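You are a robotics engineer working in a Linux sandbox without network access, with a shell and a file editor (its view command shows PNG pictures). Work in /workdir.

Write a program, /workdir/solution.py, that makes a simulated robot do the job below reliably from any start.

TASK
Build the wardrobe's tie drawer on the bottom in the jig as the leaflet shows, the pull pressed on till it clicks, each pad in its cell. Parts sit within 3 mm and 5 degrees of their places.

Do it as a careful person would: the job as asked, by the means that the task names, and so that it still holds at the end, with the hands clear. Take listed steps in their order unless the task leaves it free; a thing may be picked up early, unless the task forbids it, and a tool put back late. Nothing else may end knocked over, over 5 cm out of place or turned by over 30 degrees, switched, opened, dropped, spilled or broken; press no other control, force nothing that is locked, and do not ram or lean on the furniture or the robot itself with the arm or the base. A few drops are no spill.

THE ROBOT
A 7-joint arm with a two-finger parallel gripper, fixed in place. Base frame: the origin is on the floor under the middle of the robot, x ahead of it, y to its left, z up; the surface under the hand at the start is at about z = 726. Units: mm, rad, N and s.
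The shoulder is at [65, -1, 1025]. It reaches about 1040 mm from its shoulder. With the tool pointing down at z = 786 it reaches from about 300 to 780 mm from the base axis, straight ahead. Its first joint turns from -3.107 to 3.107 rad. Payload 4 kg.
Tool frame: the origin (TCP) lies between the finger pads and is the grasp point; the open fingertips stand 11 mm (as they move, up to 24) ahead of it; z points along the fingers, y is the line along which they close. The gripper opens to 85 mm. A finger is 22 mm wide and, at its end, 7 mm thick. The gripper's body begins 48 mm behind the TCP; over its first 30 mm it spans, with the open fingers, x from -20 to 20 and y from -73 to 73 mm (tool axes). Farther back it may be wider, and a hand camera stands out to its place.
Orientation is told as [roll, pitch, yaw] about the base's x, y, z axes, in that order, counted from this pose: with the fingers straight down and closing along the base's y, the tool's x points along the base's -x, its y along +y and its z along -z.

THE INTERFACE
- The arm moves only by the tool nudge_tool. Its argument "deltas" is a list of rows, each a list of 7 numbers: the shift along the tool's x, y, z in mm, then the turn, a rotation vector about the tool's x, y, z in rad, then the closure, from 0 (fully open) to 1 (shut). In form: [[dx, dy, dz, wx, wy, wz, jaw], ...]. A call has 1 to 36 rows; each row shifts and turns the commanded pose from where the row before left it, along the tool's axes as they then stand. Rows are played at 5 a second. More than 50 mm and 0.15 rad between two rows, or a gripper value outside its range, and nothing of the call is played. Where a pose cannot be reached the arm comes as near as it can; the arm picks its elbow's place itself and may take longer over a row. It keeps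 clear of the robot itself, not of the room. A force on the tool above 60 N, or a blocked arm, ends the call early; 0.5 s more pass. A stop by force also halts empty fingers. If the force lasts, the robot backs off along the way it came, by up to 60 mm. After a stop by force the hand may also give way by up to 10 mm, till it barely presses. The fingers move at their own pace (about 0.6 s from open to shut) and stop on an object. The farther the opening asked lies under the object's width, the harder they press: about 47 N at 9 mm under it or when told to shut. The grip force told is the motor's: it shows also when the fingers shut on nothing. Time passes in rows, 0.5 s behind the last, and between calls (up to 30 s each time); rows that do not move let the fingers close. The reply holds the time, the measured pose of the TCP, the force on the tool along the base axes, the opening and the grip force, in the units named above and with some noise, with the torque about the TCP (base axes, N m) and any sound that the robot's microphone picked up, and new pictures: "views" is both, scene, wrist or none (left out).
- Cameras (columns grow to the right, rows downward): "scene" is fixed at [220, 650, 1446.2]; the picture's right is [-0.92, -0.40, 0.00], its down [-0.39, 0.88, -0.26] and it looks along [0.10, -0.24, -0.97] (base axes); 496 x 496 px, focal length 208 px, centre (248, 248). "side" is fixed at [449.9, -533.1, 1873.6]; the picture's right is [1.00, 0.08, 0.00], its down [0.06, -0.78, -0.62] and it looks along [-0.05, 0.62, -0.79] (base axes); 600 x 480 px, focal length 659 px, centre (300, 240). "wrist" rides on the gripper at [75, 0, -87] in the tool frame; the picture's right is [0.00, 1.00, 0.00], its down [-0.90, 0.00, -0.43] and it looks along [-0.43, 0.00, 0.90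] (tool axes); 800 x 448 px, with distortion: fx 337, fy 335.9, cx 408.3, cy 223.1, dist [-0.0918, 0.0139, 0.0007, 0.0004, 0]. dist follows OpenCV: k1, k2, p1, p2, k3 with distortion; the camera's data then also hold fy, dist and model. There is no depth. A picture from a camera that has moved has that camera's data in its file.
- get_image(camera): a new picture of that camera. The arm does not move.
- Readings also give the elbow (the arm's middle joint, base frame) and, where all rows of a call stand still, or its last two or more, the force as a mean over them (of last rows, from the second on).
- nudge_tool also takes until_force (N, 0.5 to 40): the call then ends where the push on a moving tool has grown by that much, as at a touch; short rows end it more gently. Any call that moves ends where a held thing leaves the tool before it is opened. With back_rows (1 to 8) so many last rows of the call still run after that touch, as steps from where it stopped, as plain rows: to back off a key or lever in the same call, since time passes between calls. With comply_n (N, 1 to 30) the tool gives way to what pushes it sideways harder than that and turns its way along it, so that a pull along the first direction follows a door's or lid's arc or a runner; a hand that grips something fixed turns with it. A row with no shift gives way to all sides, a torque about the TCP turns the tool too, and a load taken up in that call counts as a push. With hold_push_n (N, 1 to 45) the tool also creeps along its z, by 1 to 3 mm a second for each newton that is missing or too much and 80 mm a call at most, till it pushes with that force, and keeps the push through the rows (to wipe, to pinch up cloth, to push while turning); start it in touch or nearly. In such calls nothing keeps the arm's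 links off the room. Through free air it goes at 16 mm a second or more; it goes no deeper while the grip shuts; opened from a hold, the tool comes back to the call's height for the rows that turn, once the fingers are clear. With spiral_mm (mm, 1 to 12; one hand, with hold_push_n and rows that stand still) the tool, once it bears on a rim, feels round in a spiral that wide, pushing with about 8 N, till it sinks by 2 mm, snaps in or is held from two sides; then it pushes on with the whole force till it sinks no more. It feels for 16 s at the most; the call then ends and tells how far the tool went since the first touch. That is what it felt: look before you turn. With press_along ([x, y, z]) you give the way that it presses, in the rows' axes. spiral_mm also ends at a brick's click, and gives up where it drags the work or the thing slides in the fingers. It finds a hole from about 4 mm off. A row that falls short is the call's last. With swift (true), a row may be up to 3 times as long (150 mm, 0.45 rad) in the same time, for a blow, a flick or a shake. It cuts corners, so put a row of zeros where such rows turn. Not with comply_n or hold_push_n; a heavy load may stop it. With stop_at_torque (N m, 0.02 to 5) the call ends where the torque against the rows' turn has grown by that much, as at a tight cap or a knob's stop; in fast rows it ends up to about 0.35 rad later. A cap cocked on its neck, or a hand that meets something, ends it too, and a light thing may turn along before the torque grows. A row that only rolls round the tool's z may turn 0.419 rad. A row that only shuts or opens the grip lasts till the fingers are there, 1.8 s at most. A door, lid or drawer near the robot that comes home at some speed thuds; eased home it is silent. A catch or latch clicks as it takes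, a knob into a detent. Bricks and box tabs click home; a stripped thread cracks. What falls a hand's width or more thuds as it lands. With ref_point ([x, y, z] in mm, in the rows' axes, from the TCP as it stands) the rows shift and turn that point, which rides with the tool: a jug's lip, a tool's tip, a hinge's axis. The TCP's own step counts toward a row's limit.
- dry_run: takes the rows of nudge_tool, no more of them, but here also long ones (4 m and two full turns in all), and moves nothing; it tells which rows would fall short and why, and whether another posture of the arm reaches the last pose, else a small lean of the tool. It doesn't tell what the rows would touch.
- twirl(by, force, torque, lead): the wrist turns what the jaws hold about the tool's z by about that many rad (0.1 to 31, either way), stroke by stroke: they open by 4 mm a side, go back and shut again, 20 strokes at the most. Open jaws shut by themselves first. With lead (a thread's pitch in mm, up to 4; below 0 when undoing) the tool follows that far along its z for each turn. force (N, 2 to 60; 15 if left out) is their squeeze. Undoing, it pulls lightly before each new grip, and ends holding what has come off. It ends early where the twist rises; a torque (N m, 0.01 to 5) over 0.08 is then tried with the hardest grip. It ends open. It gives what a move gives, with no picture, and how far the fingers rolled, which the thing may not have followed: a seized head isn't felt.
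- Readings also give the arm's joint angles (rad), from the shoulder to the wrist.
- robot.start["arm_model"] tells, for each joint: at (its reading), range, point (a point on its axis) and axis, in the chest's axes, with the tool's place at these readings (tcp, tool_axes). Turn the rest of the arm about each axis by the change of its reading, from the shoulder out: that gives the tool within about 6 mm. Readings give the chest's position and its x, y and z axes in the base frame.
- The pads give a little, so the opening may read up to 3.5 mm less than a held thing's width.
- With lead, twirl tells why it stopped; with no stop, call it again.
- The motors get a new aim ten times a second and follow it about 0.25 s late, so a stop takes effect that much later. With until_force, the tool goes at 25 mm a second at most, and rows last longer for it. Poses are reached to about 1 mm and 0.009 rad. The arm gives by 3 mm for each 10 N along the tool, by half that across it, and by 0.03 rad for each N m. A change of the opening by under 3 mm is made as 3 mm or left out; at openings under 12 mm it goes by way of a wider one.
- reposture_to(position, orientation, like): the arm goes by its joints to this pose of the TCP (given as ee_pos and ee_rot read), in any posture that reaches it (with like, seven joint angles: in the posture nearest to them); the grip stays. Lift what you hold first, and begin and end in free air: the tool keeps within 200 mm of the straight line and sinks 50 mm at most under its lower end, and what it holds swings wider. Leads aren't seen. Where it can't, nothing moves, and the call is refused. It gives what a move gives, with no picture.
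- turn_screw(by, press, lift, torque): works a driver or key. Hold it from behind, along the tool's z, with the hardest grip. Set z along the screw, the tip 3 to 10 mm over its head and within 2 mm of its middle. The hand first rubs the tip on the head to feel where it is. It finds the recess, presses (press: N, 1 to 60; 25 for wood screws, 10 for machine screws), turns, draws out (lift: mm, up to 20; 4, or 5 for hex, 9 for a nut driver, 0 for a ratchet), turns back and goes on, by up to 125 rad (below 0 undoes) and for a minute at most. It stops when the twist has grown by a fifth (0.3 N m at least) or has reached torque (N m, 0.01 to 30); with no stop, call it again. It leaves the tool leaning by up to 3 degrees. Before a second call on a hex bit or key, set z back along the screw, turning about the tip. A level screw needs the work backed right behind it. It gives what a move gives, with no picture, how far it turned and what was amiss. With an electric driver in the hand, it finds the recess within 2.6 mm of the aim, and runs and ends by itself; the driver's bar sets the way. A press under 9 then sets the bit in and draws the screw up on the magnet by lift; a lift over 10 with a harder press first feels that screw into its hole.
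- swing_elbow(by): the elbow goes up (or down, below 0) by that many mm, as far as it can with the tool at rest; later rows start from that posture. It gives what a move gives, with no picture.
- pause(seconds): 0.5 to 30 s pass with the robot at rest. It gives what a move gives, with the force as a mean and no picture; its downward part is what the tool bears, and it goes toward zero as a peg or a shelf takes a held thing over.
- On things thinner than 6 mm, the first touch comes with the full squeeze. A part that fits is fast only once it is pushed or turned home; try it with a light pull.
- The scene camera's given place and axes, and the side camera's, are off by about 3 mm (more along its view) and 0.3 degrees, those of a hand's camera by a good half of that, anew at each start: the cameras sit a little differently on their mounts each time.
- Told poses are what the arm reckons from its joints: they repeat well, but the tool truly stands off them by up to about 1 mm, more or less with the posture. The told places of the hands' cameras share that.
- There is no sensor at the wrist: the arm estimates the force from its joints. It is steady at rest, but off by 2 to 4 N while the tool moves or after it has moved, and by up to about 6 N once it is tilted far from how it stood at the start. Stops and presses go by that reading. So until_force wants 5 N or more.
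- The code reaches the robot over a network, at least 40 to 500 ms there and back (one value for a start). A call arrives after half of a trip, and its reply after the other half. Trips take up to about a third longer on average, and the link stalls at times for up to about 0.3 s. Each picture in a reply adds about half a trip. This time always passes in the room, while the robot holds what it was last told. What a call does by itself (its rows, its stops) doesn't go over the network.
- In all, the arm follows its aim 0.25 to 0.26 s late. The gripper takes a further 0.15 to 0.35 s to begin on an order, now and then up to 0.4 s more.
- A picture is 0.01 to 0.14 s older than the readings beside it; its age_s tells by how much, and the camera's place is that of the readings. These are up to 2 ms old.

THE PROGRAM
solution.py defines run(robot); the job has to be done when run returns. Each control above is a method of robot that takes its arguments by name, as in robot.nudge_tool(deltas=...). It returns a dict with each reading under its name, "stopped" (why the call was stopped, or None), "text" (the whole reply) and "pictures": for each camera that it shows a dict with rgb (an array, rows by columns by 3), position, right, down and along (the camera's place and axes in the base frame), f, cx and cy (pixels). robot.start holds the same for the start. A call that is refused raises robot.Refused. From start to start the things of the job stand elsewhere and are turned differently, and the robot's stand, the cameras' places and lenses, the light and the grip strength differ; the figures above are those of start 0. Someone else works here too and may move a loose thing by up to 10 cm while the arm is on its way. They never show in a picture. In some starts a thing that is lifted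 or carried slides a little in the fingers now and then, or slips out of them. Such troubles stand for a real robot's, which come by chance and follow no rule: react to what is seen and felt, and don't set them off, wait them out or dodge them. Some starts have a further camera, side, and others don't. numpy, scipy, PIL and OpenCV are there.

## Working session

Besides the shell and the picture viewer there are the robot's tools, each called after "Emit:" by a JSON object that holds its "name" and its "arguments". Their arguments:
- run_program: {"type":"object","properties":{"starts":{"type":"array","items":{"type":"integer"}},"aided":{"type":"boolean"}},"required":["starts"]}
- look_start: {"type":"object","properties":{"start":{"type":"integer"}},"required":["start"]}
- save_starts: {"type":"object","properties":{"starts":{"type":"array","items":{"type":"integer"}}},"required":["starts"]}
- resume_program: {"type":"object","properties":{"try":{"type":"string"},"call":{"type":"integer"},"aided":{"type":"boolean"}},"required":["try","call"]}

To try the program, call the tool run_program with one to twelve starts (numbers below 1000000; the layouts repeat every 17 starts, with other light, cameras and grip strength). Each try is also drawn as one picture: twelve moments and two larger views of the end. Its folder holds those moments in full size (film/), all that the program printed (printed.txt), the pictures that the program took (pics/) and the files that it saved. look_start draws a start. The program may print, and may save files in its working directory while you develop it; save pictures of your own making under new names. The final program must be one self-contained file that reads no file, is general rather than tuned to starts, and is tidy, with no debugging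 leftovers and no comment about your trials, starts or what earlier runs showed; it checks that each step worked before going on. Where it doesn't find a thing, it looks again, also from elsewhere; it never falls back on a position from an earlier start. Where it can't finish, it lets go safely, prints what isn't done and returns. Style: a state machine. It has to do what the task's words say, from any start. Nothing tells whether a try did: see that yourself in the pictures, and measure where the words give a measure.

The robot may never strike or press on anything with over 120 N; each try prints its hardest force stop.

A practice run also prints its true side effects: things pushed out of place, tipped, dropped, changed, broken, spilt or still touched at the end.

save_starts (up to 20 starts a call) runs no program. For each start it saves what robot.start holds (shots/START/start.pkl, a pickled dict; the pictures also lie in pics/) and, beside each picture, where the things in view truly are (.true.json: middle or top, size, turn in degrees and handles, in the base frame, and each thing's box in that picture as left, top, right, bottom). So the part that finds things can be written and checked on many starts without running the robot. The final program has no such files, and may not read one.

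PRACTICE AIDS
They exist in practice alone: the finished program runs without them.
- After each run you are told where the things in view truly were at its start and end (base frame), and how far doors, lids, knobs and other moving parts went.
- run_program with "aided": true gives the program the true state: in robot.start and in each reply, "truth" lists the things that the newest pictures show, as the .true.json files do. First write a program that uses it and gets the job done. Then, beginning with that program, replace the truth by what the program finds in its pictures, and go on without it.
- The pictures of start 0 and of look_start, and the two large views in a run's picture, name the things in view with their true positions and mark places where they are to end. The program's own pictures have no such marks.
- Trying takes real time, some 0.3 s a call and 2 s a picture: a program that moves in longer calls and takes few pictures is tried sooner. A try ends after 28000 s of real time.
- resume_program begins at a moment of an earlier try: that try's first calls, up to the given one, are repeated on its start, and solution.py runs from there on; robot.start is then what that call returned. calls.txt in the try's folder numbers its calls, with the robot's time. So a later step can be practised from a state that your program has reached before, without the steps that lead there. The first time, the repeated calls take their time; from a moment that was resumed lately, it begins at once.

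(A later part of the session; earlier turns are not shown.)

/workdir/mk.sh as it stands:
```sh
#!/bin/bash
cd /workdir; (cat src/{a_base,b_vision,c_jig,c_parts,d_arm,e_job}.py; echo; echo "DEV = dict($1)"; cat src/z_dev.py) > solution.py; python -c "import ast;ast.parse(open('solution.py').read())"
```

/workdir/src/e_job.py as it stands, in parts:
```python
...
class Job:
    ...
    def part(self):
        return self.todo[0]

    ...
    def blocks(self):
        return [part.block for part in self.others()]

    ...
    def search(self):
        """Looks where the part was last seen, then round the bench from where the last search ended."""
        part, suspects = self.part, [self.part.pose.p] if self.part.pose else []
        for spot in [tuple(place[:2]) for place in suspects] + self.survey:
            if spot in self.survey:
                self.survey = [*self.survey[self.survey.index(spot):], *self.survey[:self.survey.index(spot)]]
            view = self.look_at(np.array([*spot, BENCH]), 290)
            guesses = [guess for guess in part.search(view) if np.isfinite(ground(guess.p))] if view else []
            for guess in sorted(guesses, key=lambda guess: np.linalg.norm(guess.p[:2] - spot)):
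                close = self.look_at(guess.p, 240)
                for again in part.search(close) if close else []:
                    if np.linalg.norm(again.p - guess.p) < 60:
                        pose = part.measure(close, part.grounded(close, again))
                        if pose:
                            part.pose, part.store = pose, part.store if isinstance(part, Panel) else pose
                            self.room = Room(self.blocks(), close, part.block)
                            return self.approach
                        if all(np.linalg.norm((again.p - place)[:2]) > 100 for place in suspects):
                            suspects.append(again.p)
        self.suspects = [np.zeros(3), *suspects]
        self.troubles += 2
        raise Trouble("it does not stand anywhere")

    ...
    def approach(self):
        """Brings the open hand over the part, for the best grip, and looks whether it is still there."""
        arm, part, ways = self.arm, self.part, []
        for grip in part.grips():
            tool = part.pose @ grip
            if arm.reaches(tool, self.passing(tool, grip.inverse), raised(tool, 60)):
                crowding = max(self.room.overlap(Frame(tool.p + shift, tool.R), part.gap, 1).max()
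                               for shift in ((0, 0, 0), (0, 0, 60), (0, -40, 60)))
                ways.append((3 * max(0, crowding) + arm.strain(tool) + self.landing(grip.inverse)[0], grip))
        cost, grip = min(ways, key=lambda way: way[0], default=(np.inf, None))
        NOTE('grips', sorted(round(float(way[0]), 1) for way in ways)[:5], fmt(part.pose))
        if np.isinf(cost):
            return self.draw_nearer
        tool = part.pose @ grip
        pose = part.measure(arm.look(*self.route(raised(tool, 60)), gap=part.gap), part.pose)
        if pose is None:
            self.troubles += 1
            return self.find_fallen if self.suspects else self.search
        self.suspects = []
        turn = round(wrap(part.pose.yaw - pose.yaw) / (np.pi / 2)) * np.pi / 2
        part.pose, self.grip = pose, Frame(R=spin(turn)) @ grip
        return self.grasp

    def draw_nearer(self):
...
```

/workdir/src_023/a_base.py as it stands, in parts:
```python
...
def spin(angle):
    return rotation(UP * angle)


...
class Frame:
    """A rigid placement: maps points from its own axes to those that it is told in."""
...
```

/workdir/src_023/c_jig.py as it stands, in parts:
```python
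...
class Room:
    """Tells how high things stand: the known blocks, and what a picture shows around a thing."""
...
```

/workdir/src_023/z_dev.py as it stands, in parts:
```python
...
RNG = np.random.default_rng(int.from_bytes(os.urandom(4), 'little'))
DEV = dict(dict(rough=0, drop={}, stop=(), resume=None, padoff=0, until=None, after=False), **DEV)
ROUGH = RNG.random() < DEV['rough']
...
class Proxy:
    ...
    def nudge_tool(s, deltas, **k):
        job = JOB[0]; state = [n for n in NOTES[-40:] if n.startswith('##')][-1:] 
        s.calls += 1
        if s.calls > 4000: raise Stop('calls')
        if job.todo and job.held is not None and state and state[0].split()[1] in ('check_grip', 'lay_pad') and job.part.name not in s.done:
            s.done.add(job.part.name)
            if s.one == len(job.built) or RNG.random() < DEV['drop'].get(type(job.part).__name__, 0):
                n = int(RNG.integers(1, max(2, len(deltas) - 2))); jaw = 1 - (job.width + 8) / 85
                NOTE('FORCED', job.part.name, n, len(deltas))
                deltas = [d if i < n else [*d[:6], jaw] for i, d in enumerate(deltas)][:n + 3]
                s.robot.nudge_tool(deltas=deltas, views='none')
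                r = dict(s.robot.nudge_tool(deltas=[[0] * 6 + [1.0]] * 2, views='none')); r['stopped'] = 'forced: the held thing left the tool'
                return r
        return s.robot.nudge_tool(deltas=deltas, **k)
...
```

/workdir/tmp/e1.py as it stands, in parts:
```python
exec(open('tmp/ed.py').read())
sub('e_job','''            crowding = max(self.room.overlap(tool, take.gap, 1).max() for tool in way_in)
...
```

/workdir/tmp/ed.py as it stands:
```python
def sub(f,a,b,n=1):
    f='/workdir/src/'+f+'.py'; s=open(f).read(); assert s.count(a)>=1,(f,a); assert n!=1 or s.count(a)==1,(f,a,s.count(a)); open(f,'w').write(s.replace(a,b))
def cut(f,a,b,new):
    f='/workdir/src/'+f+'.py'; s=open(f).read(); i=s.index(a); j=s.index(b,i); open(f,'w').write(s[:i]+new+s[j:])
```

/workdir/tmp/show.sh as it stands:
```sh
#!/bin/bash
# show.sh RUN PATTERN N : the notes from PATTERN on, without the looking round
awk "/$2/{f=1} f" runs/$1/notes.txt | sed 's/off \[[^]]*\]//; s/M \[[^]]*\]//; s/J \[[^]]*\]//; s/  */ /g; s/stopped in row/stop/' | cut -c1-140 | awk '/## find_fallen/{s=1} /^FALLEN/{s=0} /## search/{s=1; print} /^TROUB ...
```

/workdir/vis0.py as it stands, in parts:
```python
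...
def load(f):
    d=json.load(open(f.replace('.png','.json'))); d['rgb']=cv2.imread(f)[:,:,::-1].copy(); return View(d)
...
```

```bash
cd /workdir && cat > tmp/e2.py <<'E'
exec(open('tmp/ed.py').read())
sub('e_job','''part.pose, part.store = pose, part.store if isinstance(part, Panel) else pose
                            self.room = Room(self.blocks(), close, part.block)''','''part.pose = pose
                            self.room = Room(self.blocks(), close, part.block)''')
sub('e_job','''        part.pose, self.grip = pose, Frame(R=spin(turn)) @ grip
''','''        part.pose, self.grip = pose, Frame(R=spin(turn)) @ grip
        part.store = part.store if isinstance(part, Panel) else pose
''')
sub('z_dev',"after=False)","after=False, late=False)")
sub('z_dev',"; jaw = 1 - (job.width + 8) / 85\n","; jaw = 1 - (job.width + 8) / 85\n                if DEV['late'] and isinstance(job.part, Pad): n = max(1, len(deltas) - int(RNG.integers(4, 8)))\n")
E
python tmp/e2.py && ./mk.sh "drop={'Pad':0.4}, late=True" && python mock.py 1 3 2>&1 | tail -5
```

```text
right watch cushion: it does not stand anywhere
Not done: right watch cushion, near ring pad, far ring pad
1 time 679 pics 97
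The drawer is built.
3 time 533 pics 83
```

```bash
cd /workdir && python - <<'E'
import json,glob
T=set()
for f in glob.glob('shots/1/pics/*.true.json'):
    for t in json.load(open(f))['things']:
        if 'cushion' in t['name']: T.add(tuple(t['centre']))
print(T)
E
```

```text
{(279.0, -360.0, 737.0), (396.0, -504.0, 737.0), (293.0, -495.0, 737.0)}
```

Emit:
{"name": "run_program", "arguments": {"starts": [102,103,104,105,106,107,108,109,110,111,112,113], "aided": true}}

```text
start 102: the program ran to its end; ended at 946 s after 510 calls; force stops 0; side effects: none; picture: runs/024_start102/film.png
truly, at the start (base frame, mm): drawer side middle [145.0, 583.0, 755.0], turned -45.0 degrees; drawer side middle [110.0, 619.0, 755.0], turned 135.0 degrees; beech drawer back middle [260.0, 679.0, 744.0], turned 147.0 degrees; walnut drawer front middle [39.0, 689.0, 765.0], turned -135.0 degrees; long divider middle [428.0, 301.0, 753.0], turned 45.0 degrees; long divider middle [449.0, 279.0, 753.0], turned 45.0 degrees; short divider middle [470.0, 258.0, 753.0], turned 45.0 degrees; short divider middle [491.0, 237.0, 753.0], turned 45.0 degrees; short divider middle [513.0, 216.0, 753.0], turned 45.0 degrees; watch cushion middle [507.0, 12.0, 737.0], turned -122.0 degrees; watch cushion middle [525.0, 105.0, 737.0], turned -6.0 degrees; watch cushion middle [714.0, 248.0, 737.0], turned -123.0 degrees; ring pad middle [726.0, 412.0, 735.0], turned 148.0 degrees; ring pad middle [403.0, 559.0, 735.0], turned 112.0 degrees; edge pull middle [528.0, 388.0, 725.0], turned -153.0 degrees; drawer bottom middle [290.0, 438.0, 736.0], turned -45.0 degrees
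truly, at the end (base frame, mm): drawer side middle [205.0, 524.0, 761.0], turned -45.0 degrees; drawer side middle [375.0, 353.0, 761.0], turned 135.0 degrees; beech drawer back middle [358.0, 506.0, 765.0], turned 135.0 degrees; walnut drawer front middle [222.0, 371.0, 771.0], turned -45.0 degrees; long divider middle [268.0, 417.0, 759.0], turned 135.0 degrees; long divider middle [312.0, 461.0, 759.0], turned 135.0 degrees; short divider middle [249.0, 481.0, 759.0], turned 45.0 degrees; short divider middle [290.0, 439.0, 759.0], turned 45.0 degrees; short divider middle [331.0, 398.0, 759.0], turned 45.0 degrees; watch cushion middle [266.0, 374.0, 758.0], turned -135.0 degrees; watch cushion middle [225.0, 415.0, 758.0], turned 45.0 degrees; watch cushion middle [184.0, 457.0, 758.0], turned -135.0 degrees; ring pad middle [394.0, 419.0, 756.0], turned 139.0 degrees; ring pad middle [351.0, 375.0, 756.0], turned 135.0 degrees; edge pull middle [215.0, 365.0, 796.0], turned -45.0 degrees; drawer bottom middle [290.0, 438.0, 736.0], turned -45.0 degrees
right watch cushion: the hand was stopped on its way (forced: the held thing left the tool)
far ring pad: the hand was stopped on its way (stopped in row 8: the held thing left the tool; the commanded pose is now the measured one)
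far ring pad: it cannot be put home from this grip
The drawer is built.

start 103: the program ran to its end; ended at 783 s after 439 calls; force stops 0; side effects: none; picture: runs/024_start103/film.png
truly, at the start (base frame, mm): drawer side middle [415.0, 160.0, 755.0], turned -90.0 degrees; drawer side middle [415.0, 210.0, 755.0], turned 90.0 degrees; beech drawer back middle [415.0, 260.0, 759.0], turned -180.0 degrees; walnut drawer front middle [415.0, 310.0, 765.0], turned -180.0 degrees; long divider middle [415.0, -240.0, 753.0], turned 0.0 degrees; long divider middle [415.0, -270.0, 753.0], turned 0.0 degrees; short divider middle [415.0, -300.0, 753.0], turned 0.0 degrees; short divider middle [415.0, -330.0, 753.0], turned 0.0 degrees; short divider middle [415.0, -360.0, 753.0], turned 0.0 degrees; watch cushion middle [279.0, -360.0, 737.0], turned -9.0 degrees; watch cushion middle [293.0, -495.0, 737.0], turned -47.0 degrees; watch cushion middle [396.0, -504.0, 737.0], turned 36.0 degrees; ring pad middle [523.0, -426.0, 735.0], turned 90.0 degrees; ring pad middle [577.0, -296.0, 735.0], turned 88.0 degrees; edge pull middle [584.0, -45.0, 725.0], turned -95.0 degrees; drawer bottom middle [415.0, -45.0, 736.0], turned -90.0 degrees
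truly, at the end (base frame, mm): drawer side middle [415.0, 75.0, 761.0], turned -90.0 degrees; drawer side middle [416.0, -165.0, 761.0], turned 90.0 degrees; beech drawer back middle [512.0, -45.0, 765.0], turned 90.0 degrees; walnut drawer front middle [320.0, -46.0, 771.0], turned -90.0 degrees; long divider middle [385.0, -46.0, 759.0], turned -90.0 degrees; long divider middle [447.0, -46.0, 759.0], turned -90.0 degrees; short divider middle [415.0, 12.0, 759.0], turned 0.0 degrees; short divider middle [416.0, -45.0, 759.0], turned 0.0 degrees; short divider middle [416.0, -104.0, 759.0], turned 0.0 degrees; watch cushion middle [279.0, -360.0, 737.0], turned -9.0 degrees; watch cushion middle [293.0, -495.0, 737.0], turned -47.0 degrees; watch cushion middle [351.0, 49.0, 765.0], turned -4.0 degrees; ring pad middle [523.0, -426.0, 735.0], turned 90.0 degrees; ring pad middle [577.0, -296.0, 735.0], turned 88.0 degrees; edge pull middle [311.0, -46.0, 796.0], turned -90.0 degrees; drawer bottom middle [415.0, -45.0, 736.0], turned -90.0 degrees
left watch cushion: the hand was stopped on its way (forced: the held thing left the tool)
Not done: left watch cushion, middle watch cushion, right watch cushion, near ring pad, far ring pad

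start 104: the program ran to its end; ended at 770 s after 471 calls; force stops 0; side effects: none; picture: runs/024_start104/film.png
truly, at the start (base frame, mm): drawer side middle [251.0, 548.0, 755.0], turned -45.0 degrees; drawer side middle [216.0, 583.0, 755.0], turned 135.0 degrees; beech drawer back middle [180.0, 619.0, 759.0], turned -135.0 degrees; walnut drawer front middle [145.0, 654.0, 765.0], turned -135.0 degrees; long divider middle [534.0, 265.0, 753.0], turned 45.0 degrees; long divider middle [555.0, 244.0, 753.0], turned 45.0 degrees; short divider middle [576.0, 223.0, 753.0], turned 45.0 degrees; short divider middle [598.0, 202.0, 753.0], turned 45.0 degrees; short divider middle [619.0, 180.0, 753.0], turned 45.0 degrees; watch cushion middle [645.0, -21.0, 737.0], turned 92.0 degrees; watch cushion middle [764.0, 279.0, 737.0], turned 61.0 degrees; watch cushion middle [633.0, 87.0, 737.0], turned -53.0 degrees; ring pad middle [756.0, 160.0, 735.0], turned 81.0 degrees; ring pad middle [676.0, 358.0, 735.0], turned 50.0 degrees; edge pull middle [307.0, 697.0, 725.0], turned -63.0 degrees; drawer bottom middle [396.0, 403.0, 736.0], turned -45.0 degrees
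truly, at the end (base frame, mm): drawer side middle [311.0, 488.0, 761.0], turned -45.0 degrees; drawer side middle [481.0, 319.0, 761.0], turned 135.0 degrees; beech drawer back middle [464.0, 472.0, 765.0], turned 135.0 degrees; walnut drawer front middle [328.0, 336.0, 771.0], turned -45.0 degrees; long divider middle [374.0, 382.0, 759.0], turned 135.0 degrees; long divider middle [418.0, 426.0, 759.0], turned 135.0 degrees; short divider middle [354.0, 445.0, 759.0], turned 45.0 degrees; short divider middle [396.0, 404.0, 759.0], turned 45.0 degrees; short divider middle [438.0, 363.0, 759.0], turned 45.0 degrees; watch cushion middle [374.0, 339.0, 758.0], turned 45.0 degrees; watch cushion middle [289.0, 421.0, 758.0], turned 45.0 degrees; watch cushion middle [331.0, 380.0, 758.0], turned -46.0 degrees; ring pad middle [502.0, 385.0, 756.0], turned 135.0 degrees; ring pad middle [459.0, 340.0, 756.0], turned -44.0 degrees; edge pull middle [322.0, 329.0, 796.0], turned -45.0 degrees; drawer bottom middle [396.0, 403.0, 736.0], turned -45.0 degrees
right watch cushion: the hand was stopped on its way (forced: the held thing left the tool)
near ring pad: the hand was stopped on its way (forced: the held thing left the tool)
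The drawer is built.

start 105: the program ran to its end; ended at 904 s after 456 calls; force stops 0; side effects: none; picture: runs/024_start105/film.png
truly, at the start (base frame, mm): drawer side middle [465.0, 260.0, 755.0], turned -90.0 degrees; drawer side middle [465.0, 310.0, 755.0], turned 90.0 degrees; beech drawer back middle [469.0, 478.0, 744.0], turned -18.0 degrees; walnut drawer front middle [465.0, 410.0, 765.0], turned -180.0 degrees; long divider middle [465.0, -140.0, 753.0], turned 0.0 degrees; long divider middle [465.0, -170.0, 753.0], turned 0.0 degrees; short divider middle [465.0, -200.0, 753.0], turned 0.0 degrees; short divider middle [465.0, -230.0, 753.0], turned 0.0 degrees; short divider middle [465.0, -260.0, 753.0], turned 0.0 degrees; watch cushion middle [758.0, -252.0, 737.0], turned -102.0 degrees; watch cushion middle [604.0, -347.0, 737.0], turned 84.0 degrees; watch cushion middle [373.0, -400.0, 737.0], turned 72.0 degrees; ring pad middle [628.0, -436.0, 735.0], turned -60.0 degrees; ring pad middle [647.0, -207.0, 735.0], turned -169.0 degrees; edge pull middle [647.0, -98.0, 725.0], turned -68.0 degrees; drawer bottom middle [465.0, 55.0, 736.0], turned -90.0 degrees
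truly, at the end (base frame, mm): drawer side middle [465.0, 175.0, 761.0], turned -90.0 degrees; drawer side middle [465.0, -65.0, 761.0], turned 90.0 degrees; beech drawer back middle [562.0, 55.0, 765.0], turned 90.0 degrees; walnut drawer front middle [370.0, 54.0, 771.0], turned -90.0 degrees; long divider middle [434.0, 54.0, 759.0], turned 90.0 degrees; long divider middle [496.0, 55.0, 759.0], turned 90.0 degrees; short divider middle [466.0, 113.0, 759.0], turned 0.0 degrees; short divider middle [466.0, 55.0, 759.0], turned 0.0 degrees; short divider middle [465.0, -4.0, 759.0], turned 0.0 degrees; watch cushion middle [407.0, 147.0, 765.0], turned 0.0 degrees; watch cushion middle [604.0, -347.0, 737.0], turned 84.0 degrees; watch cushion middle [373.0, -400.0, 737.0], turned 72.0 degrees; ring pad middle [628.0, -436.0, 735.0], turned -60.0 degrees; ring pad middle [647.0, -207.0, 735.0], turned -169.0 degrees; edge pull middle [361.0, 54.0, 796.0], turned -90.0 degrees; drawer bottom middle [465.0, 55.0, 736.0], turned -90.0 degrees
left watch cushion: the hand was stopped on its way (forced: the held thing left the tool)
Not done: left watch cushion, middle watch cushion, right watch cushion, near ring pad, far ring pad

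start 106: the program ran to its end; ended at 742 s after 451 calls; force stops 0; side effects: none; picture: runs/024_start106/film.png
truly, at the start (base frame, mm): drawer side middle [216.0, 513.0, 755.0], turned -45.0 degrees; drawer side middle [180.0, 548.0, 755.0], turned 135.0 degrees; beech drawer back middle [145.0, 583.0, 759.0], turned -135.0 degrees; walnut drawer front middle [110.0, 619.0, 765.0], turned -135.0 degrees; long divider middle [499.0, 230.0, 753.0], turned 45.0 degrees; long divider middle [520.0, 209.0, 753.0], turned 45.0 degrees; short divider middle [541.0, 187.0, 753.0], turned 45.0 degrees; short divider middle [562.0, 166.0, 753.0], turned 45.0 degrees; short divider middle [583.0, 145.0, 753.0], turned 45.0 degrees; watch cushion middle [617.0, -55.0, 737.0], turned 106.0 degrees; watch cushion middle [458.0, 66.0, 737.0], turned 115.0 degrees; watch cushion middle [539.0, -6.0, 737.0], turned 165.0 degrees; ring pad middle [707.0, 121.0, 735.0], turned -145.0 degrees; ring pad middle [717.0, 303.0, 735.0], turned -130.0 degrees; edge pull middle [464.0, 507.0, 725.0], turned 81.0 degrees; drawer bottom middle [361.0, 368.0, 736.0], turned -45.0 degrees
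truly, at the end (base frame, mm): drawer side middle [276.0, 453.0, 761.0], turned -45.0 degrees; drawer side middle [446.0, 283.0, 761.0], turned 135.0 degrees; beech drawer back middle [428.0, 436.0, 765.0], turned 135.0 degrees; walnut drawer front middle [292.0, 300.0, 771.0], turned -45.0 degrees; long divider middle [338.0, 346.0, 759.0], turned 135.0 degrees; long divider middle [382.0, 390.0, 759.0], turned 135.0 degrees; short divider middle [319.0, 409.0, 759.0], turned 45.0 degrees; short divider middle [360.0, 368.0, 759.0], turned 45.0 degrees; short divider middle [402.0, 327.0, 759.0], turned 45.0 degrees; watch cushion middle [337.0, 304.0, 758.0], turned 134.0 degrees; watch cushion middle [296.0, 344.0, 758.0], turned 135.0 degrees; watch cushion middle [254.0, 386.0, 758.0], turned -136.0 degrees; ring pad middle [466.0, 349.0, 756.0], turned -45.0 degrees; ring pad middle [423.0, 305.0, 756.0], turned 135.0 degrees; edge pull middle [286.0, 293.0, 796.0], turned -45.0 degrees; drawer bottom middle [361.0, 368.0, 736.0], turned -45.0 degrees
right watch cushion: the hand was stopped on its way (forced: the held thing left the tool)
The drawer is built.

start 107: the program ran to its end; ended at 812 s after 417 calls; force stops 0; side effects: none; picture: runs/024_start107/film.png
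truly, at the start (base frame, mm): drawer side middle [465.0, 260.0, 755.0], turned -90.0 degrees; drawer side middle [465.0, 310.0, 755.0], turned 90.0 degrees; beech drawer back middle [462.0, 360.0, 759.0], turned -180.0 degrees; walnut drawer front middle [465.0, 410.0, 765.0], turned -180.0 degrees; long divider middle [465.0, -140.0, 753.0], turned 0.0 degrees; long divider middle [465.0, -170.0, 753.0], turned 0.0 degrees; short divider middle [465.0, -200.0, 753.0], turned 0.0 degrees; short divider middle [465.0, -230.0, 753.0], turned 0.0 degrees; short divider middle [465.0, -260.0, 753.0], turned 0.0 degrees; watch cushion middle [521.0, -380.0, 737.0], turned 104.0 degrees; watch cushion middle [659.0, -288.0, 737.0], turned 112.0 degrees; watch cushion middle [298.0, -141.0, 737.0], turned 160.0 degrees; ring pad middle [388.0, -349.0, 735.0], turned 5.0 degrees; ring pad middle [656.0, -31.0, 735.0], turned 71.0 degrees; edge pull middle [639.0, 128.0, 725.0], turned -160.0 degrees; drawer bottom middle [465.0, 55.0, 736.0], turned -90.0 degrees
truly, at the end (base frame, mm): drawer side middle [465.0, 175.0, 761.0], turned -90.0 degrees; drawer side middle [465.0, -65.0, 761.0], turned 90.0 degrees; beech drawer back middle [562.0, 55.0, 765.0], turned 90.0 degrees; walnut drawer front middle [369.0, 56.0, 771.0], turned -90.0 degrees; long divider middle [435.0, 55.0, 759.0], turned 90.0 degrees; long divider middle [497.0, 55.0, 759.0], turned 90.0 degrees; short divider middle [465.0, 114.0, 759.0], turned 0.0 degrees; short divider middle [465.0, 55.0, 759.0], turned 0.0 degrees; short divider middle [466.0, -3.0, 759.0], turned 0.0 degrees; watch cushion middle [402.0, 85.0, 758.0], turned -179.0 degrees; watch cushion middle [403.0, 143.0, 758.0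], turned 179.0 degrees; watch cushion middle [403.0, 28.0, 758.0], turned 180.0 degrees; ring pad middle [465.0, -32.0, 756.0], turned -90.0 degrees; ring pad middle [526.0, -34.0, 756.0], turned -90.0 degrees; edge pull middle [360.0, 56.0, 796.0], turned -90.0 degrees; drawer bottom middle [465.0, 55.0, 736.0], turned -90.0 degrees
far ring pad: the hand was stopped on its way (forced: the held thing left the tool)
The drawer is built.

start 108: the program ran to its end; ended at 721 s after 461 calls; force stops 0; side effects: none; picture: runs/024_start108/film.png
truly, at the start (base frame, mm): drawer side middle [251.0, 477.0, 755.0], turned -45.0 degrees; drawer side middle [216.0, 513.0, 755.0], turned 135.0 degrees; beech drawer back middle [180.0, 548.0, 759.0], turned -135.0 degrees; walnut drawer front middle [145.0, 583.0, 765.0], turned -135.0 degrees; long divider middle [534.0, 194.0, 753.0], turned 45.0 degrees; long divider middle [555.0, 173.0, 753.0], turned 45.0 degrees; short divider middle [576.0, 152.0, 753.0], turned 45.0 degrees; short divider middle [598.0, 131.0, 753.0], turned 45.0 degrees; short divider middle [619.0, 110.0, 753.0], turned 45.0 degrees; watch cushion middle [630.0, -3.0, 737.0], turned 13.0 degrees; watch cushion middle [691.0, -73.0, 737.0], turned -144.0 degrees; watch cushion middle [505.0, 8.0, 737.0], turned 114.0 degrees; ring pad middle [738.0, 11.0, 735.0], turned -175.0 degrees; ring pad middle [790.0, 94.0, 735.0], turned -124.0 degrees; edge pull middle [686.0, 311.0, 725.0], turned -75.0 degrees; drawer bottom middle [396.0, 332.0, 736.0], turned -45.0 degrees
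truly, at the end (base frame, mm): drawer side middle [311.0, 418.0, 761.0], turned -45.0 degrees; drawer side middle [481.0, 248.0, 761.0], turned 135.0 degrees; beech drawer back middle [464.0, 401.0, 765.0], turned 135.0 degrees; walnut drawer front middle [328.0, 264.0, 771.0], turned -45.0 degrees; long divider middle [374.0, 310.0, 759.0], turned -45.0 degrees; long divider middle [418.0, 354.0, 759.0], turned -45.0 degrees; short divider middle [354.0, 374.0, 759.0], turned 45.0 degrees; short divider middle [396.0, 332.0, 759.0], turned 45.0 degrees; short divider middle [437.0, 291.0, 759.0], turned 45.0 degrees; watch cushion middle [290.0, 350.0, 758.0], turned 45.0 degrees; watch cushion middle [330.0, 310.0, 758.0], turned -135.0 degrees; watch cushion middle [372.0, 268.0, 758.0], turned 135.0 degrees; ring pad middle [459.0, 269.0, 756.0], turned 135.0 degrees; ring pad middle [502.0, 314.0, 756.0], turned -45.0 degrees; edge pull middle [321.0, 258.0, 796.0], turned -45.0 degrees; drawer bottom middle [396.0, 332.0, 736.0], turned -45.0 degrees
middle short divider: the hand was stopped on its way (stopped in row 1: the held thing left the tool; the commanded pose is now the measured one)
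pull: the hand was stopped on its way (stopped in row 5: the held thing left the tool; the commanded pose is now the measured one)
near ring pad: the hand was stopped on its way (forced: the held thing left the tool)
The drawer is built.

start 109: the program ran to its end; ended at 1183 s after 637 calls; force stops 0; side effects: none; picture: runs/024_start109/film.png
truly, at the start (base frame, mm): drawer side middle [251.0, 548.0, 755.0], turned -45.0 degrees; drawer side middle [216.0, 583.0, 755.0], turned 135.0 degrees; beech drawer back middle [180.0, 619.0, 759.0], turned -135.0 degrees; walnut drawer front middle [145.0, 654.0, 765.0], turned -135.0 degrees; long divider middle [534.0, 265.0, 753.0], turned 45.0 degrees; long divider middle [555.0, 244.0, 753.0], turned 45.0 degrees; short divider middle [576.0, 223.0, 753.0], turned 45.0 degrees; short divider middle [598.0, 202.0, 753.0], turned 45.0 degrees; short divider middle [619.0, 180.0, 753.0], turned 45.0 degrees; watch cushion middle [659.0, 115.0, 737.0], turned 135.0 degrees; watch cushion middle [569.0, 43.0, 737.0], turned 174.0 degrees; watch cushion middle [673.0, 377.0, 737.0], turned -24.0 degrees; ring pad middle [773.0, 193.0, 735.0], turned 44.0 degrees; ring pad middle [796.0, 388.0, 735.0], turned 13.0 degrees; edge pull middle [446.0, 594.0, 725.0], turned 7.0 degrees; drawer bottom middle [396.0, 403.0, 736.0], turned -45.0 degrees
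truly, at the end (base frame, mm): drawer side middle [312.0, 488.0, 761.0], turned -45.0 degrees; drawer side middle [482.0, 319.0, 761.0], turned 135.0 degrees; beech drawer back middle [465.0, 471.0, 765.0], turned 135.0 degrees; walnut drawer front middle [329.0, 336.0, 771.0], turned -45.0 degrees; long divider middle [375.0, 382.0, 759.0], turned 135.0 degrees; long divider middle [419.0, 426.0, 759.0], turned 135.0 degrees; short divider middle [355.0, 445.0, 759.0], turned 45.0 degrees; short divider middle [397.0, 404.0, 759.0], turned 45.0 degrees; short divider middle [438.0, 362.0, 759.0], turned 45.0 degrees; watch cushion middle [331.0, 380.0, 758.0], turned 135.0 degrees; watch cushion middle [372.0, 337.0, 758.0], turned -45.0 degrees; watch cushion middle [290.0, 420.0, 758.0], turned -44.0 degrees; ring pad middle [201.0, 625.0, 750.0], turned -91.0 degrees; ring pad middle [796.0, 388.0, 735.0], turned 13.0 degrees; edge pull middle [323.0, 329.0, 796.0], turned -45.0 degrees; drawer bottom middle [396.0, 403.0, 736.0], turned -45.0 degrees
left side: the hand was stopped on its way (stopped in row 5: the held thing left the tool; the commanded pose is now the measured one)
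right watch cushion: the hand was stopped on its way (forced: the held thing left the tool)
near ring pad: the hand was stopped on its way (forced: the held thing left the tool)
near ring pad: the fingers did not get it
Not done: near ring pad, far ring pad

start 110: the program ran to its end; ended at 794 s after 422 calls; force stops 0; side effects: none; picture: runs/024_start110/film.png
truly, at the start (base frame, mm): drawer side middle [415.0, 210.0, 755.0], turned -90.0 degrees; drawer side middle [415.0, 260.0, 755.0], turned 90.0 degrees; beech drawer back middle [415.0, 310.0, 759.0], turned -180.0 degrees; walnut drawer front middle [415.0, 360.0, 765.0], turned -180.0 degrees; long divider middle [415.0, -190.0, 753.0], turned 0.0 degrees; long divider middle [415.0, -220.0, 753.0], turned 0.0 degrees; short divider middle [415.0, -250.0, 753.0], turned 0.0 degrees; short divider middle [415.0, -280.0, 753.0], turned 0.0 degrees; short divider middle [415.0, -310.0, 753.0], turned 0.0 degrees; watch cushion middle [300.0, -417.0, 737.0], turned 37.0 degrees; watch cushion middle [253.0, -122.0, 737.0], turned -40.0 degrees; watch cushion middle [408.0, -428.0, 737.0], turned 81.0 degrees; ring pad middle [579.0, -431.0, 735.0], turned 154.0 degrees; ring pad middle [593.0, 72.0, 735.0], turned 74.0 degrees; edge pull middle [572.0, -294.0, 725.0], turned 46.0 degrees; drawer bottom middle [415.0, 5.0, 736.0], turned -90.0 degrees
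truly, at the end (base frame, mm): drawer side middle [415.0, 125.0, 761.0], turned -90.0 degrees; drawer side middle [415.0, -115.0, 761.0], turned 90.0 degrees; beech drawer back middle [512.0, 5.0, 765.0], turned 90.0 degrees; walnut drawer front middle [319.0, 5.0, 771.0], turned -90.0 degrees; long divider middle [384.0, 5.0, 759.0], turned 90.0 degrees; long divider middle [446.0, 5.0, 759.0], turned 90.0 degrees; short divider middle [415.0, 64.0, 759.0], turned 0.0 degrees; short divider middle [415.0, 5.0, 759.0], turned 0.0 degrees; short divider middle [415.0, -53.0, 759.0], turned 0.0 degrees; watch cushion middle [353.0, 35.0, 758.0], turned 90.0 degrees; watch cushion middle [352.0, -24.0, 758.0], turned -1.0 degrees; watch cushion middle [352.0, 93.0, 758.0], turned 90.0 degrees; ring pad middle [477.0, -82.0, 756.0], turned -90.0 degrees; ring pad middle [415.0, -82.0, 756.0], turned -91.0 degrees; edge pull middle [310.0, 5.0, 796.0], turned -90.0 degrees; drawer bottom middle [415.0, 5.0, 736.0], turned -90.0 degrees
right watch cushion: the hand was stopped on its way (forced: the held thing left the tool)
The drawer is built.

start 111: the program ran to its end; ended at 774 s after 451 calls; force stops 0; side effects: none; picture: runs/024_start111/film.png
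truly, at the start (base frame, mm): drawer side middle [465.0, 310.0, 755.0], turned -90.0 degrees; drawer side middle [465.0, 360.0, 755.0], turned 90.0 degrees; beech drawer back middle [518.0, 275.0, 744.0], turned -2.0 degrees; walnut drawer front middle [465.0, 460.0, 765.0], turned -180.0 degrees; long divider middle [465.0, -90.0, 753.0], turned 0.0 degrees; long divider middle [465.0, -120.0, 753.0], turned 0.0 degrees; short divider middle [465.0, -150.0, 753.0], turned 0.0 degrees; short divider middle [465.0, -180.0, 753.0], turned 0.0 degrees; short divider middle [465.0, -210.0, 753.0], turned 0.0 degrees; watch cushion middle [357.0, -315.0, 737.0], turned -82.0 degrees; watch cushion middle [473.0, -333.0, 737.0], turned -176.0 degrees; watch cushion middle [625.0, -179.0, 737.0], turned -170.0 degrees; ring pad middle [611.0, -355.0, 735.0], turned 154.0 degrees; ring pad middle [643.0, 27.0, 735.0], turned 63.0 degrees; edge pull middle [635.0, 183.0, 725.0], turned 75.0 degrees; drawer bottom middle [465.0, 105.0, 736.0], turned -90.0 degrees
truly, at the end (base frame, mm): drawer side middle [465.0, 226.0, 761.0], turned -90.0 degrees; drawer side middle [465.0, -14.0, 761.0], turned 90.0 degrees; beech drawer back middle [561.0, 105.0, 765.0], turned 90.0 degrees; walnut drawer front middle [369.0, 106.0, 771.0], turned -90.0 degrees; long divider middle [434.0, 106.0, 759.0], turned 90.0 degrees; long divider middle [496.0, 106.0, 759.0], turned 90.0 degrees; short divider middle [465.0, 165.0, 759.0], turned 0.0 degrees; short divider middle [465.0, 106.0, 759.0], turned 0.0 degrees; short divider middle [465.0, 47.0, 759.0], turned 0.0 degrees; watch cushion middle [404.0, 77.0, 758.0], turned 0.0 degrees; watch cushion middle [403.0, 134.0,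 758.0], turned 180.0 degrees; watch cushion middle [403.0, 193.0, 758.0], turned -180.0 degrees; ring pad middle [465.0, 18.0, 756.0], turned -90.0 degrees; ring pad middle [527.0, 18.0, 756.0], turned 90.0 degrees; edge pull middle [360.0, 106.0, 796.0], turned -90.0 degrees; drawer bottom middle [465.0, 105.0, 736.0], turned -90.0 degrees
right watch cushion: the hand was stopped on its way (forced: the held thing left the tool)
near ring pad: the hand was stopped on its way (forced: the held thing left the tool)
The drawer is built.

start 112: the program ran to its end; ended at 958 s after 530 calls; force stops 0; side effects: none; picture: runs/024_start112/film.png
truly, at the start (base frame, mm): drawer side middle [415.0, 260.0, 755.0], turned -90.0 degrees; drawer side middle [415.0, 310.0, 755.0], turned 90.0 degrees; beech drawer back middle [415.0, 360.0, 759.0], turned -180.0 degrees; walnut drawer front middle [415.0, 410.0, 765.0], turned -180.0 degrees; long divider middle [415.0, -140.0, 753.0], turned 0.0 degrees; long divider middle [415.0, -170.0, 753.0], turned 0.0 degrees; short divider middle [415.0, -200.0, 753.0], turned 0.0 degrees; short divider middle [415.0, -230.0, 753.0], turned 0.0 degrees; short divider middle [415.0, -260.0, 753.0], turned 0.0 degrees; watch cushion middle [392.0, -405.0, 737.0], turned -85.0 degrees; watch cushion middle [291.0, -326.0, 737.0], turned -122.0 degrees; watch cushion middle [693.0, -178.0, 737.0], turned -15.0 degrees; ring pad middle [507.0, -340.0, 735.0], turned -138.0 degrees; ring pad middle [590.0, -147.0, 735.0], turned -51.0 degrees; edge pull middle [583.0, 278.0, 725.0], turned -140.0 degrees; tie drawer leaflet middle [741.0, 108.0, 853.0], turned -90.0 degrees
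truly, at the end (base frame, mm): drawer side middle [416.0, 176.0, 761.0], turned -90.0 degrees; drawer side middle [415.0, -64.0, 761.0], turned 90.0 degrees; beech drawer back middle [511.0, 55.0, 765.0], turned 90.0 degrees; walnut drawer front middle [320.0, 56.0, 771.0], turned -90.0 degrees; long divider middle [384.0, 56.0, 759.0], turned 90.0 degrees; long divider middle [446.0, 56.0, 759.0], turned 90.0 degrees; short divider middle [416.0, 115.0, 759.0], turned 0.0 degrees; short divider middle [415.0, 56.0, 759.0], turned 0.0 degrees; short divider middle [415.0, -3.0, 759.0], turned 0.0 degrees; watch cushion middle [353.0, 86.0, 758.0], turned 0.0 degrees; watch cushion middle [353.0, 26.0, 758.0], turned 90.0 degrees; watch cushion middle [353.0, 145.0, 758.0], turned -180.0 degrees; ring pad middle [414.0, -33.0, 756.0], turned -89.0 degrees; ring pad middle [475.0, -33.0, 756.0], turned -91.0 degrees; edge pull middle [311.0, 56.0, 796.0], turned -90.0 degrees; drawer bottom middle [415.0, 55.0, 736.0], turned -90.0 degrees
left watch cushion: the hand was stopped on its way (forced: the held thing left the tool)
left watch cushion: it slipped out of the fingers
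left watch cushion: it slipped out of the fingers
middle watch cushion: the hand was stopped on its way (forced: the held thing left the tool)
right watch cushion: the hand was stopped on its way (forced: the held thing left the tool)
far ring pad: the hand was stopped on its way (forced: the held thing left the tool)
The drawer is built.

start 113: the program ran to its end; ended at 1053 s after 598 calls; force stops 0; side effects: none; picture: runs/024_start113/film.png
truly, at the start (base frame, mm): drawer side middle [145.0, 583.0, 755.0], turned -45.0 degrees; drawer side middle [110.0, 619.0, 755.0], turned 135.0 degrees; beech drawer back middle [74.0, 654.0, 759.0], turned -135.0 degrees; walnut drawer front middle [39.0, 689.0, 765.0], turned -135.0 degrees; long divider middle [428.0, 301.0, 753.0], turned 45.0 degrees; long divider middle [449.0, 279.0, 753.0], turned 45.0 degrees; short divider middle [470.0, 258.0, 753.0], turned 45.0 degrees; short divider middle [491.0, 237.0, 753.0], turned 45.0 degrees; short divider middle [513.0, 216.0, 753.0], turned 45.0 degrees; watch cushion middle [479.0, 65.0, 737.0], turned -141.0 degrees; watch cushion middle [553.0, 167.0, 737.0], turned 96.0 degrees; watch cushion middle [626.0, 355.0, 737.0], turned -42.0 degrees; ring pad middle [590.0, 33.0, 735.0], turned 140.0 degrees; ring pad middle [280.0, 675.0, 735.0], turned -127.0 degrees; edge pull middle [407.0, 565.0, 725.0], turned 81.0 degrees; shelf pin pack middle [622.0, -35.0, 733.0], turned 41.0 degrees
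truly, at the end (base frame, mm): drawer side middle [182.0, 569.0, 760.0], turned -46.0 degrees; drawer side middle [341.0, 389.0, 769.0], turned 134.0 degrees; beech drawer back middle [331.0, 546.0, 765.0], turned 131.0 degrees; walnut drawer front middle [192.0, 413.0, 771.0], turned -49.0 degrees; long divider middle [239.0, 458.0, 759.0], turned 131.0 degrees; long divider middle [284.0, 501.0, 759.0], turned 131.0 degrees; short divider middle [223.0, 523.0, 759.0], turned 44.0 degrees; short divider middle [261.0, 479.0, 759.0], turned 44.0 degrees; short divider middle [300.0, 435.0, 759.0], turned 44.0 degrees; watch cushion middle [272.0, 368.0, 758.0], turned -141.0 degrees; watch cushion middle [196.0, 458.0, 758.0], turned 134.0 degrees; watch cushion middle [158.0, 504.0, 758.0], turned -46.0 degrees; ring pad middle [81.0, 649.0, 741.0], turned -87.0 degrees; ring pad middle [280.0, 675.0, 735.0], turned -127.0 degrees; edge pull middle [186.0, 407.0, 796.0], turned -49.0 degrees; drawer bottom middle [289.0, 438.0, 736.0], turned -45.0 degrees
right watch cushion: the hand was stopped on its way (forced: the held thing left the tool)
near ring pad: the hand was stopped on its way (forced: the held thing left the tool)
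near ring pad: it does not enter its cell
near ring pad: it does not enter its cell
near ring pad: it does not enter its cell
near ring pad: it does not enter its cell
near ring pad: it does not enter its cell
near ring pad: it does not enter its cell
near ring pad: the hand was stopped on its way (stopped in row 12: the held thing left the tool; the commanded pose is now the measured one)
near ring pad: it does not enter its cell
Not done: near ring pad, far ring pad
```

```bash
cd /workdir && cp -r src src_024; grep -H "^LEVEL" runs/024_*/notes.txt | cut -c6-; tmp/show.sh 024_start103 "FORCED left" 36; tmp/show.sh 024_start113 "FORCED right" 60
```

```text
024_start103/notes.txt:LEVEL 13.6 (-113.13 -61.87 25.38 | -67.81 -68.43 69.39)
024_start103/notes.txt:LEVEL 13.5 (-78.53 -62.63 25.24 | 68.68 67.40 69.80)
024_start103/notes.txt:LEVEL 13.7 (-113.10 -62.73 24.40 | -69.90 -67.70 71.18)
024_start103/notes.txt:LEVEL 13.7 (-78.09 -62.81 25.44 | 68.38 68.97 69.44)
024_start103/notes.txt:LEVEL 13.5 (-111.68 -63.15 25.77 | -70.05 -68.06 72.63)
024_start103/notes.txt:LEVEL 13.9 (-111.60 -62.85 26.14 | -67.64 -68.48 70.19)
024_start103/notes.txt:LEVEL 13.7 (-110.98 -63.57 24.74 | -67.72 -70.44 70.21)
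024_start103/notes.txt:LEVEL 13.7 (-110.91 -63.41 25.15 | -67.81 -69.35 69.35)
024_start103/notes.txt:LEVEL 13.8 (-110.53 -63.18 26.52 | -67.19 -69.87 68.77)
024_start104/notes.txt:LEVEL 0.2 (88.04 -1.39 31.51 | -1.58 -0.82 0.42)
024_start105/notes.txt:LEVEL 14.2 (-112.81 -58.23 25.48 | -67.91 -69.28 67.57)
024_start105/notes.txt:LEVEL 14.1 (-78.25 -59.45 26.14 | 66.52 69.78 67.51)
024_start105/notes.txt:LEVEL 14.0 (-77.00 -59.17 26.14 | 69.77 65.37 70.84)
024_start105/notes.txt:LEVEL 14.2 (-76.26 -58.76 25.34 | 69.85 65.99 71.12)
024_start105/notes.txt:LEVEL 14.1 (-75.58 -58.72 26.08 | 68.93 67.26 69.27)
024_start105/notes.txt:LEVEL 14.2 (-75.26 -58.52 25.01 | 69.53 66.04 71.35)
024_start105/notes.txt:LEVEL 14.1 (-75.23 -59.34 25.47 | 66.37 71.10 66.43)
024_start105/notes.txt:LEVEL 14.0 (-109.11 -59.39 25.53 | -70.40 -67.89 72.37)
024_start105/notes.txt:LEVEL 14.1 (-74.23 -58.70 25.21 | 67.69 70.32 68.64)
024_start106/notes.txt:LEVEL -0.1 (26.79 -63.72 34.07 | -3.06 -3.64 -0.68)
024_start107/notes.txt:LEVEL 0.5 (88.38 58.12 34.65 | 15.93 0.19 -0.51)
024_start109/notes.txt:LEVEL 18.9 (95.98 1.15 25.66 | 71.51 58.90 64.84)
024_start109/notes.txt:LEVEL 18.9 (66.05 8.80 27.21 | -64.31 -62.74 57.09)
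024_start109/notes.txt:LEVEL 19.0 (97.31 2.85 25.77 | 69.69 60.00 67.82)
024_start109/notes.txt:LEVEL 19.0 (97.49 3.12 26.19 | 68.84 61.90 69.35)
024_start109/notes.txt:LEVEL 18.8 (97.26 3.15 26.29 | 68.78 62.14 69.21)
024_start109/notes.txt:LEVEL 19.0 (97.17 3.69 26.12 | 68.74 64.95 67.90)
024_start109/notes.txt:LEVEL 19.0 (97.98 4.10 26.24 | 68.76 62.64 69.82)
024_start110/notes.txt:LEVEL 0.2 (29.60 -63.85 33.10 | 2.02 1.87 89.17)
024_start111/notes.txt:LEVEL 15.3 (40.69 -61.82 37.00 | 35.84 35.32 83.78)
024_start111/notes.txt:LEVEL 13.1 (39.18 -62.04 39.80 | 31.45 30.57 85.47)
024_start111/notes.txt:LEVEL -1.1 (26.40 -62.05 35.41 | 0.17 -0.36 -0.74)
024_start112/notes.txt:LEVEL 16.6 (-15.62 -61.22 37.62 | 36.80 36.99 83.85)
024_start112/notes.txt:LEVEL 0.4 (-32.61 -61.60 37.98 | -2.04 -3.38 -0.64)
024_start112/notes.txt:LEVEL 0.3 (86.68 60.02 32.13 | 2.09 -6.13 90.05)
024_start113/notes.txt:LEVEL 16.2 (17.30 -64.04 38.00 | -35.82 -35.14 85.17)
024_start113/notes.txt:LEVEL 14.3 (19.19 -63.61 41.39 | -31.77 -31.76 87.55)
024_start113/notes.txt:LEVEL -0.6 (31.00 -67.11 34.88 | 13.62 -4.28 -0.32)
FORCED left watch cushion 16 21
 t=481.2 [-88.3 -64.4 122.2] yaw -89.9 [0.2 0.4] F [ 0. 0. -0.] op 0.0 30.5 forced: the held thing left the tool
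TROUBLE the hand was stopped on its way (forced: the held thing left the tool)
## recover left watch cushion
 t=482.0 [-88.3 -64.4 122.2] yaw -89.9 [0.2 0.4] F [ 0. 0. -0.] op 0.0 30.4 
DROP (-88.35 -63.76 119.29 | 0.41 0.05 90.15)
 t=483.2 [-88.3 -64.4 122.2] yaw -89.9 [0.2 0.4] F [ 0. 0. -0.] op 6.1 0.1 
 t=484.1 [-88.3 -64.4 151.9] yaw -90.0 [0.3 0.4] F [-0. -0. 0.] op 6.1 0.1 
FALLEN [-88. -64. 0.]
located (-79.14 -61.94 24.53 | 70.88 69.94 68.97) [0.74 0.44]
candidate 0.59 (-113.13 -61.87 25.38 | -67.81 -68.43 69.39)
## level_pad left watch cushion
 t=501.1 [-97. -61.2 93.4] yaw 0.0 [-0. 0.1] F [0. 0. 1.] op 0.0 33.6 
 t=503.2 [-96.5 -61.6 71.3] yaw 0.0 [-0. 0.1] F [ 1. -0. 0.] op 0.0 33.6 {'until_force': 6} stop 8: the force on the tool changed by as much
LEVEL 13.6 (-113.13 -61.87 25.38 | -67.81 -68.43 69.39)
 t=504.6 [-96.5 -61.7 101.4] yaw 0.0 [-0. 0.1] F [1. 0. 0.] op 0.0 34.0 
 t=505.8 [-103.9 -61.6 93.4] yaw 0.0 [-0. 0.1] F [1. 1. 0.] op 0.0 34.0 
 t=508.0 [-104. -61.2 71.2] yaw 0.0 [-0. 0.1] F [-0. 0. 1.] op 0.0 33.8 {'until_force': 6} stop 7: the force on the tool changed by as much 
 t=511.2 [-80.2 -61. 76.5] yaw 0.3 [0.2 0.3] F [-2. -4. 26.] op 0.0 31.7 
 t=512.6 [-78.4 -61.3 99. ] yaw 0.0 [0.1 0.1] F [-1. 1. -1.] op 0.0 33.4 
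FALLEN [-96. -62. 0.]
located (-78.53 -62.63 25.24 | 68.68 67.40 69.80) [0.66 0.36]
candidate 0.51 (-78.53 -62.63 25.24 | 68.68 67.40 69.80)
## level_pad left watch cushion
 t=532.7 [-95.4 -61.8 93.3] yaw -0.2 [-0.1 -0.2] F [0. 1. 1.] op 0.0 33.1 
 t=534.9 [-95.8 -61.5 71.2] yaw -0.2 [-0.1 -0.2] F [ 0. -1. -1.] op 0.0 32.2 {'until_force': 6} stop 8: the force on the tool changed by as 
LEVEL 13.5 (-78.53 -62.63 25.24 | 68.68 67.40 69.80)
 t=536.2 [-95.3 -61.5 101.2] yaw -0.2 [-0. -0.2] F [ 1. 2. -0.] op 0.0 33.4 
 t=537.4 [-102.6 -61.3 94. ] yaw -0.2 [-0.1 -0.2] F [1. 0. 2.] op 0.0 33.4 
 t=539.6 [-103. -61.1 71.3] yaw -0.2 [-0.1 -0.2] F [ 1. -1. 0.] op 0.0 33.1 {'until_force': 6} stop 7: the force on the tool changed by as m
 t=542.8 [-79.2 -61.7 76.9] yaw 0.2 [-0.1 0.4] F [-2. -4. 24.] op 0.0 32.2 
 t=544.1 [-77.7 -61.2 98.8] yaw -0.2 [-0. -0.2] F [ 1. 2. -0.] op 0.0 33.8 
FALLEN [-96. -62. 0.]
located (-79.10 -62.70 23.81 | 68.58 70.94 67.46) [0.64 0.42]
candidate 0.53 (-113.10 -62.73 24.40 | -69.90 -67.70 71.18)
## level_pad left watch cushion
FORCED right watch cushion 11 17
 t=543.9 [ 29. -63.4 124.4] yaw -90.1 [-0.3 -0.3] F [-0. 0. -0.] op 0.0 31.7 forced: the held thing left the tool
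TROUBLE the hand was stopped on its way (forced: the held thing left the tool)
## recover right watch cushion
 t=544.6 [ 29. -63.4 124.4] yaw -90.1 [-0.3 -0.3] F [-0. 0. -0.] op 0.0 31.3 
DROP (28.99 -62.52 119.23 | -0.17 -0.29 -0.06)
 t=545.8 [ 29. -63.4 124.4] yaw -90.1 [-0.3 -0.3] F [-0. 0. -0.] op 6.0 0.2 
 t=546.8 [ 29. -63.3 154.2] yaw -90.2 [-0.2 -0.2] F [0. 1. 0.] op 6.0 0.1 
FALLEN [ 29. -63. 0.]
located (41.49 -64.20 14.11 | 100.16 100.78 41.58) [0.64 0.74]
located (-15.88 -62.98 20.89 | 94.83 96.88 45.70) [0.39 0.86]
candidate 0.69 (17.30 -64.04 38.00 | -35.82 -35.14 85.17)
## level_pad right watch cushion
 t=564.6 [ 30.2 -63.7 93.2] yaw 0.0 [-0.1 0.4] F [-1. 1. 0.] op 0.0 28.1 
 t=566.6 [ 30. -63.6 73.9] yaw 0.0 [-0.1 0.4] F [-1. 1. 1.] op 0.0 27.9 {'until_force': 6} stop 7: the force on the tool changed by as much 
LEVEL 16.2 (17.30 -64.04 38.00 | -35.82 -35.14 85.17)
 t=568.0 [ 30. -63.6 103.9] yaw 0.0 [-0. 0.4] F [-1. 1. 1.] op 0.0 27.8 
 t=569.1 [ 23.4 -63.3 93.7] yaw -0.1 [-0.1 0.4] F [-1. 1. 1.] op 0.0 27.4 
 t=571.2 [ 23.8 -63.7 73.6] yaw 0.0 [-0.1 0.4] F [-0. 1. 2.] op 0.0 27.6 {'until_force': 6} stop 7: the force on the tool changed by as much
 t=574.4 [ 48.2 -63.4 71.9] yaw 0.0 [-0. 0.5] F [-2. 0. 3.] op 0.0 30.4 
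 t=575.8 [ 48.3 -63.1 101.1] yaw -0.1 [0. 0.4] F [0. 0. 1.] op 0.0 27.6 
FALLEN [ 29. -64. 0.]
located (41.24 -63.27 15.51 | 102.23 105.37 38.23) [0.48 0.56]
located (-15.56 -62.57 20.97 | 95.16 98.72 45.27) [0.34 0.86]
candidate 0.52 (19.19 -63.61 41.39 | -31.77 -31.76 87.55)
## level_pad right watch cushion
 t=596.0 [ 31.4 -62.3 93.2] yaw 0.0 [-0. 0.4] F [-0. 0. 1.] op 0.0 27.3 
 t=598.2 [ 31.2 -63.5 72. ] yaw 0.0 [-0. 0.4] F [0. 0. 1.] op 0.0 27.3 {'until_force': 6} stop 8: the force on the tool changed by as much a
LEVEL 14.3 (19.19 -63.61 41.39 | -31.77 -31.76 87.55)
 t=599.6 [ 31.9 -62.3 101.9] yaw 0.0 [0.1 0.4] F [-1. 1. 0.] op 0.0 27.8 
 t=600.8 [ 24.1 -62.8 93.8] yaw 0.0 [-0. 0.4] F [1. 1. 0.] op 0.0 27.6 
 t=602.9 [ 24.5 -62.6 70.7] yaw 0.0 [-0. 0.4] F [-0. 1. 1.] op 0.0 27.8 {'until_force': 6} stop 7: the force on the tool changed by as much 
 t=606.0 [ 49.5 -62.3 67.6] yaw 0.0 [-0. 0.4] F [-1. 1. -0.] op 0.0 27.8 
 t=607.4 [ 50.3 -62.6 98.5] yaw 0.0 [0.1 0.4] F [-1. 1. 0.] op 0.0 27.6 
FALLEN [ 30. -63. 0.]
located (31.00 -67.11 34.88 | 13.62 -4.28 -0.32) [0.56 0.5 ]
located (-15.04 -62.78 20.91 | 93.59 96.08 46.88) [0.43 0.85]
candidate 0.53 (31.00 -67.11 34.88 | 13.62 -4.28 -0.32)
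## level_pad right watch cushion
 t=627.7 [ 33.9 -62.3 94.3] yaw -0.1 [0. 0.5] F [ 1. -0. 1.] op 0.0 30.4 
 t=630.7 [ 33.4 -62.2 57.1] yaw -0.1 [0. 0.5] F [ 0. -0. 1.] op 0.0 30.5 {'until_force': 6} stop 11: the force on the tool changed by as muc
LEVEL -0.6 (31.00 -67.11 34.88 | 13.62 -4.28 -0.32)
 t=632.1 [ 33.5 -62.2 87.2] yaw -0.1 [0.1 0.5] F [-0. 1. -0.] op 0.0 30.6 
## inspect right watch cushion
 t=635.9 [ 36.2 -78.9 113.1] yaw -74.2 [14.5 4.3] F [-1. 1. 2.] op 85.3 0.0 
 view 76
HOME right watch cushion (2.64 -1.01 3.02 | -0.00 0.00 0.41) [1. 1.]
SITS [ 2.78 -1.45 0. ] 0.5
## nudge_pad right watch cushion
 t=640.0 [ 39.2 -66.1 93.8] yaw 0.0 [0.2 0.2] F [1. 1. 0.] op 0.0 29.1 
 t=643.0 [ 39.1 -66.5 57. ] yaw 0.1 [0.2 0.1] F [ 0. -0. 2.] op 0.0 29.1 {'until_force': 6} stop 11: the force on the tool changed by as muc
 t=644.8 [ 37.6 -64.4 57. ] yaw 0.0 [0.2 0. ] F [ 3. -2. 8.] op 0.0 30.1 
 t=646.2 [ 36.2 -64.6 83.9] yaw 0.0 [0.3 0.1] F [ 0. -0. 0.] op 0.0 29.8 
## inspect right watch cushion
 t=650.0 [ 35.9 -79.1 112.5] yaw -74.2 [14.4 4.5] F [-1. 1. 0.] op 85.3 0.1 
 view 77
HOME right watch cushion (1.18 0.17 2.42 | -0.00 0.00 -0.01) [1. 1.]
SITS [ 1.28 -0.18 0. ] -0.0
## next_part near ring pad
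## search near ring pad
```

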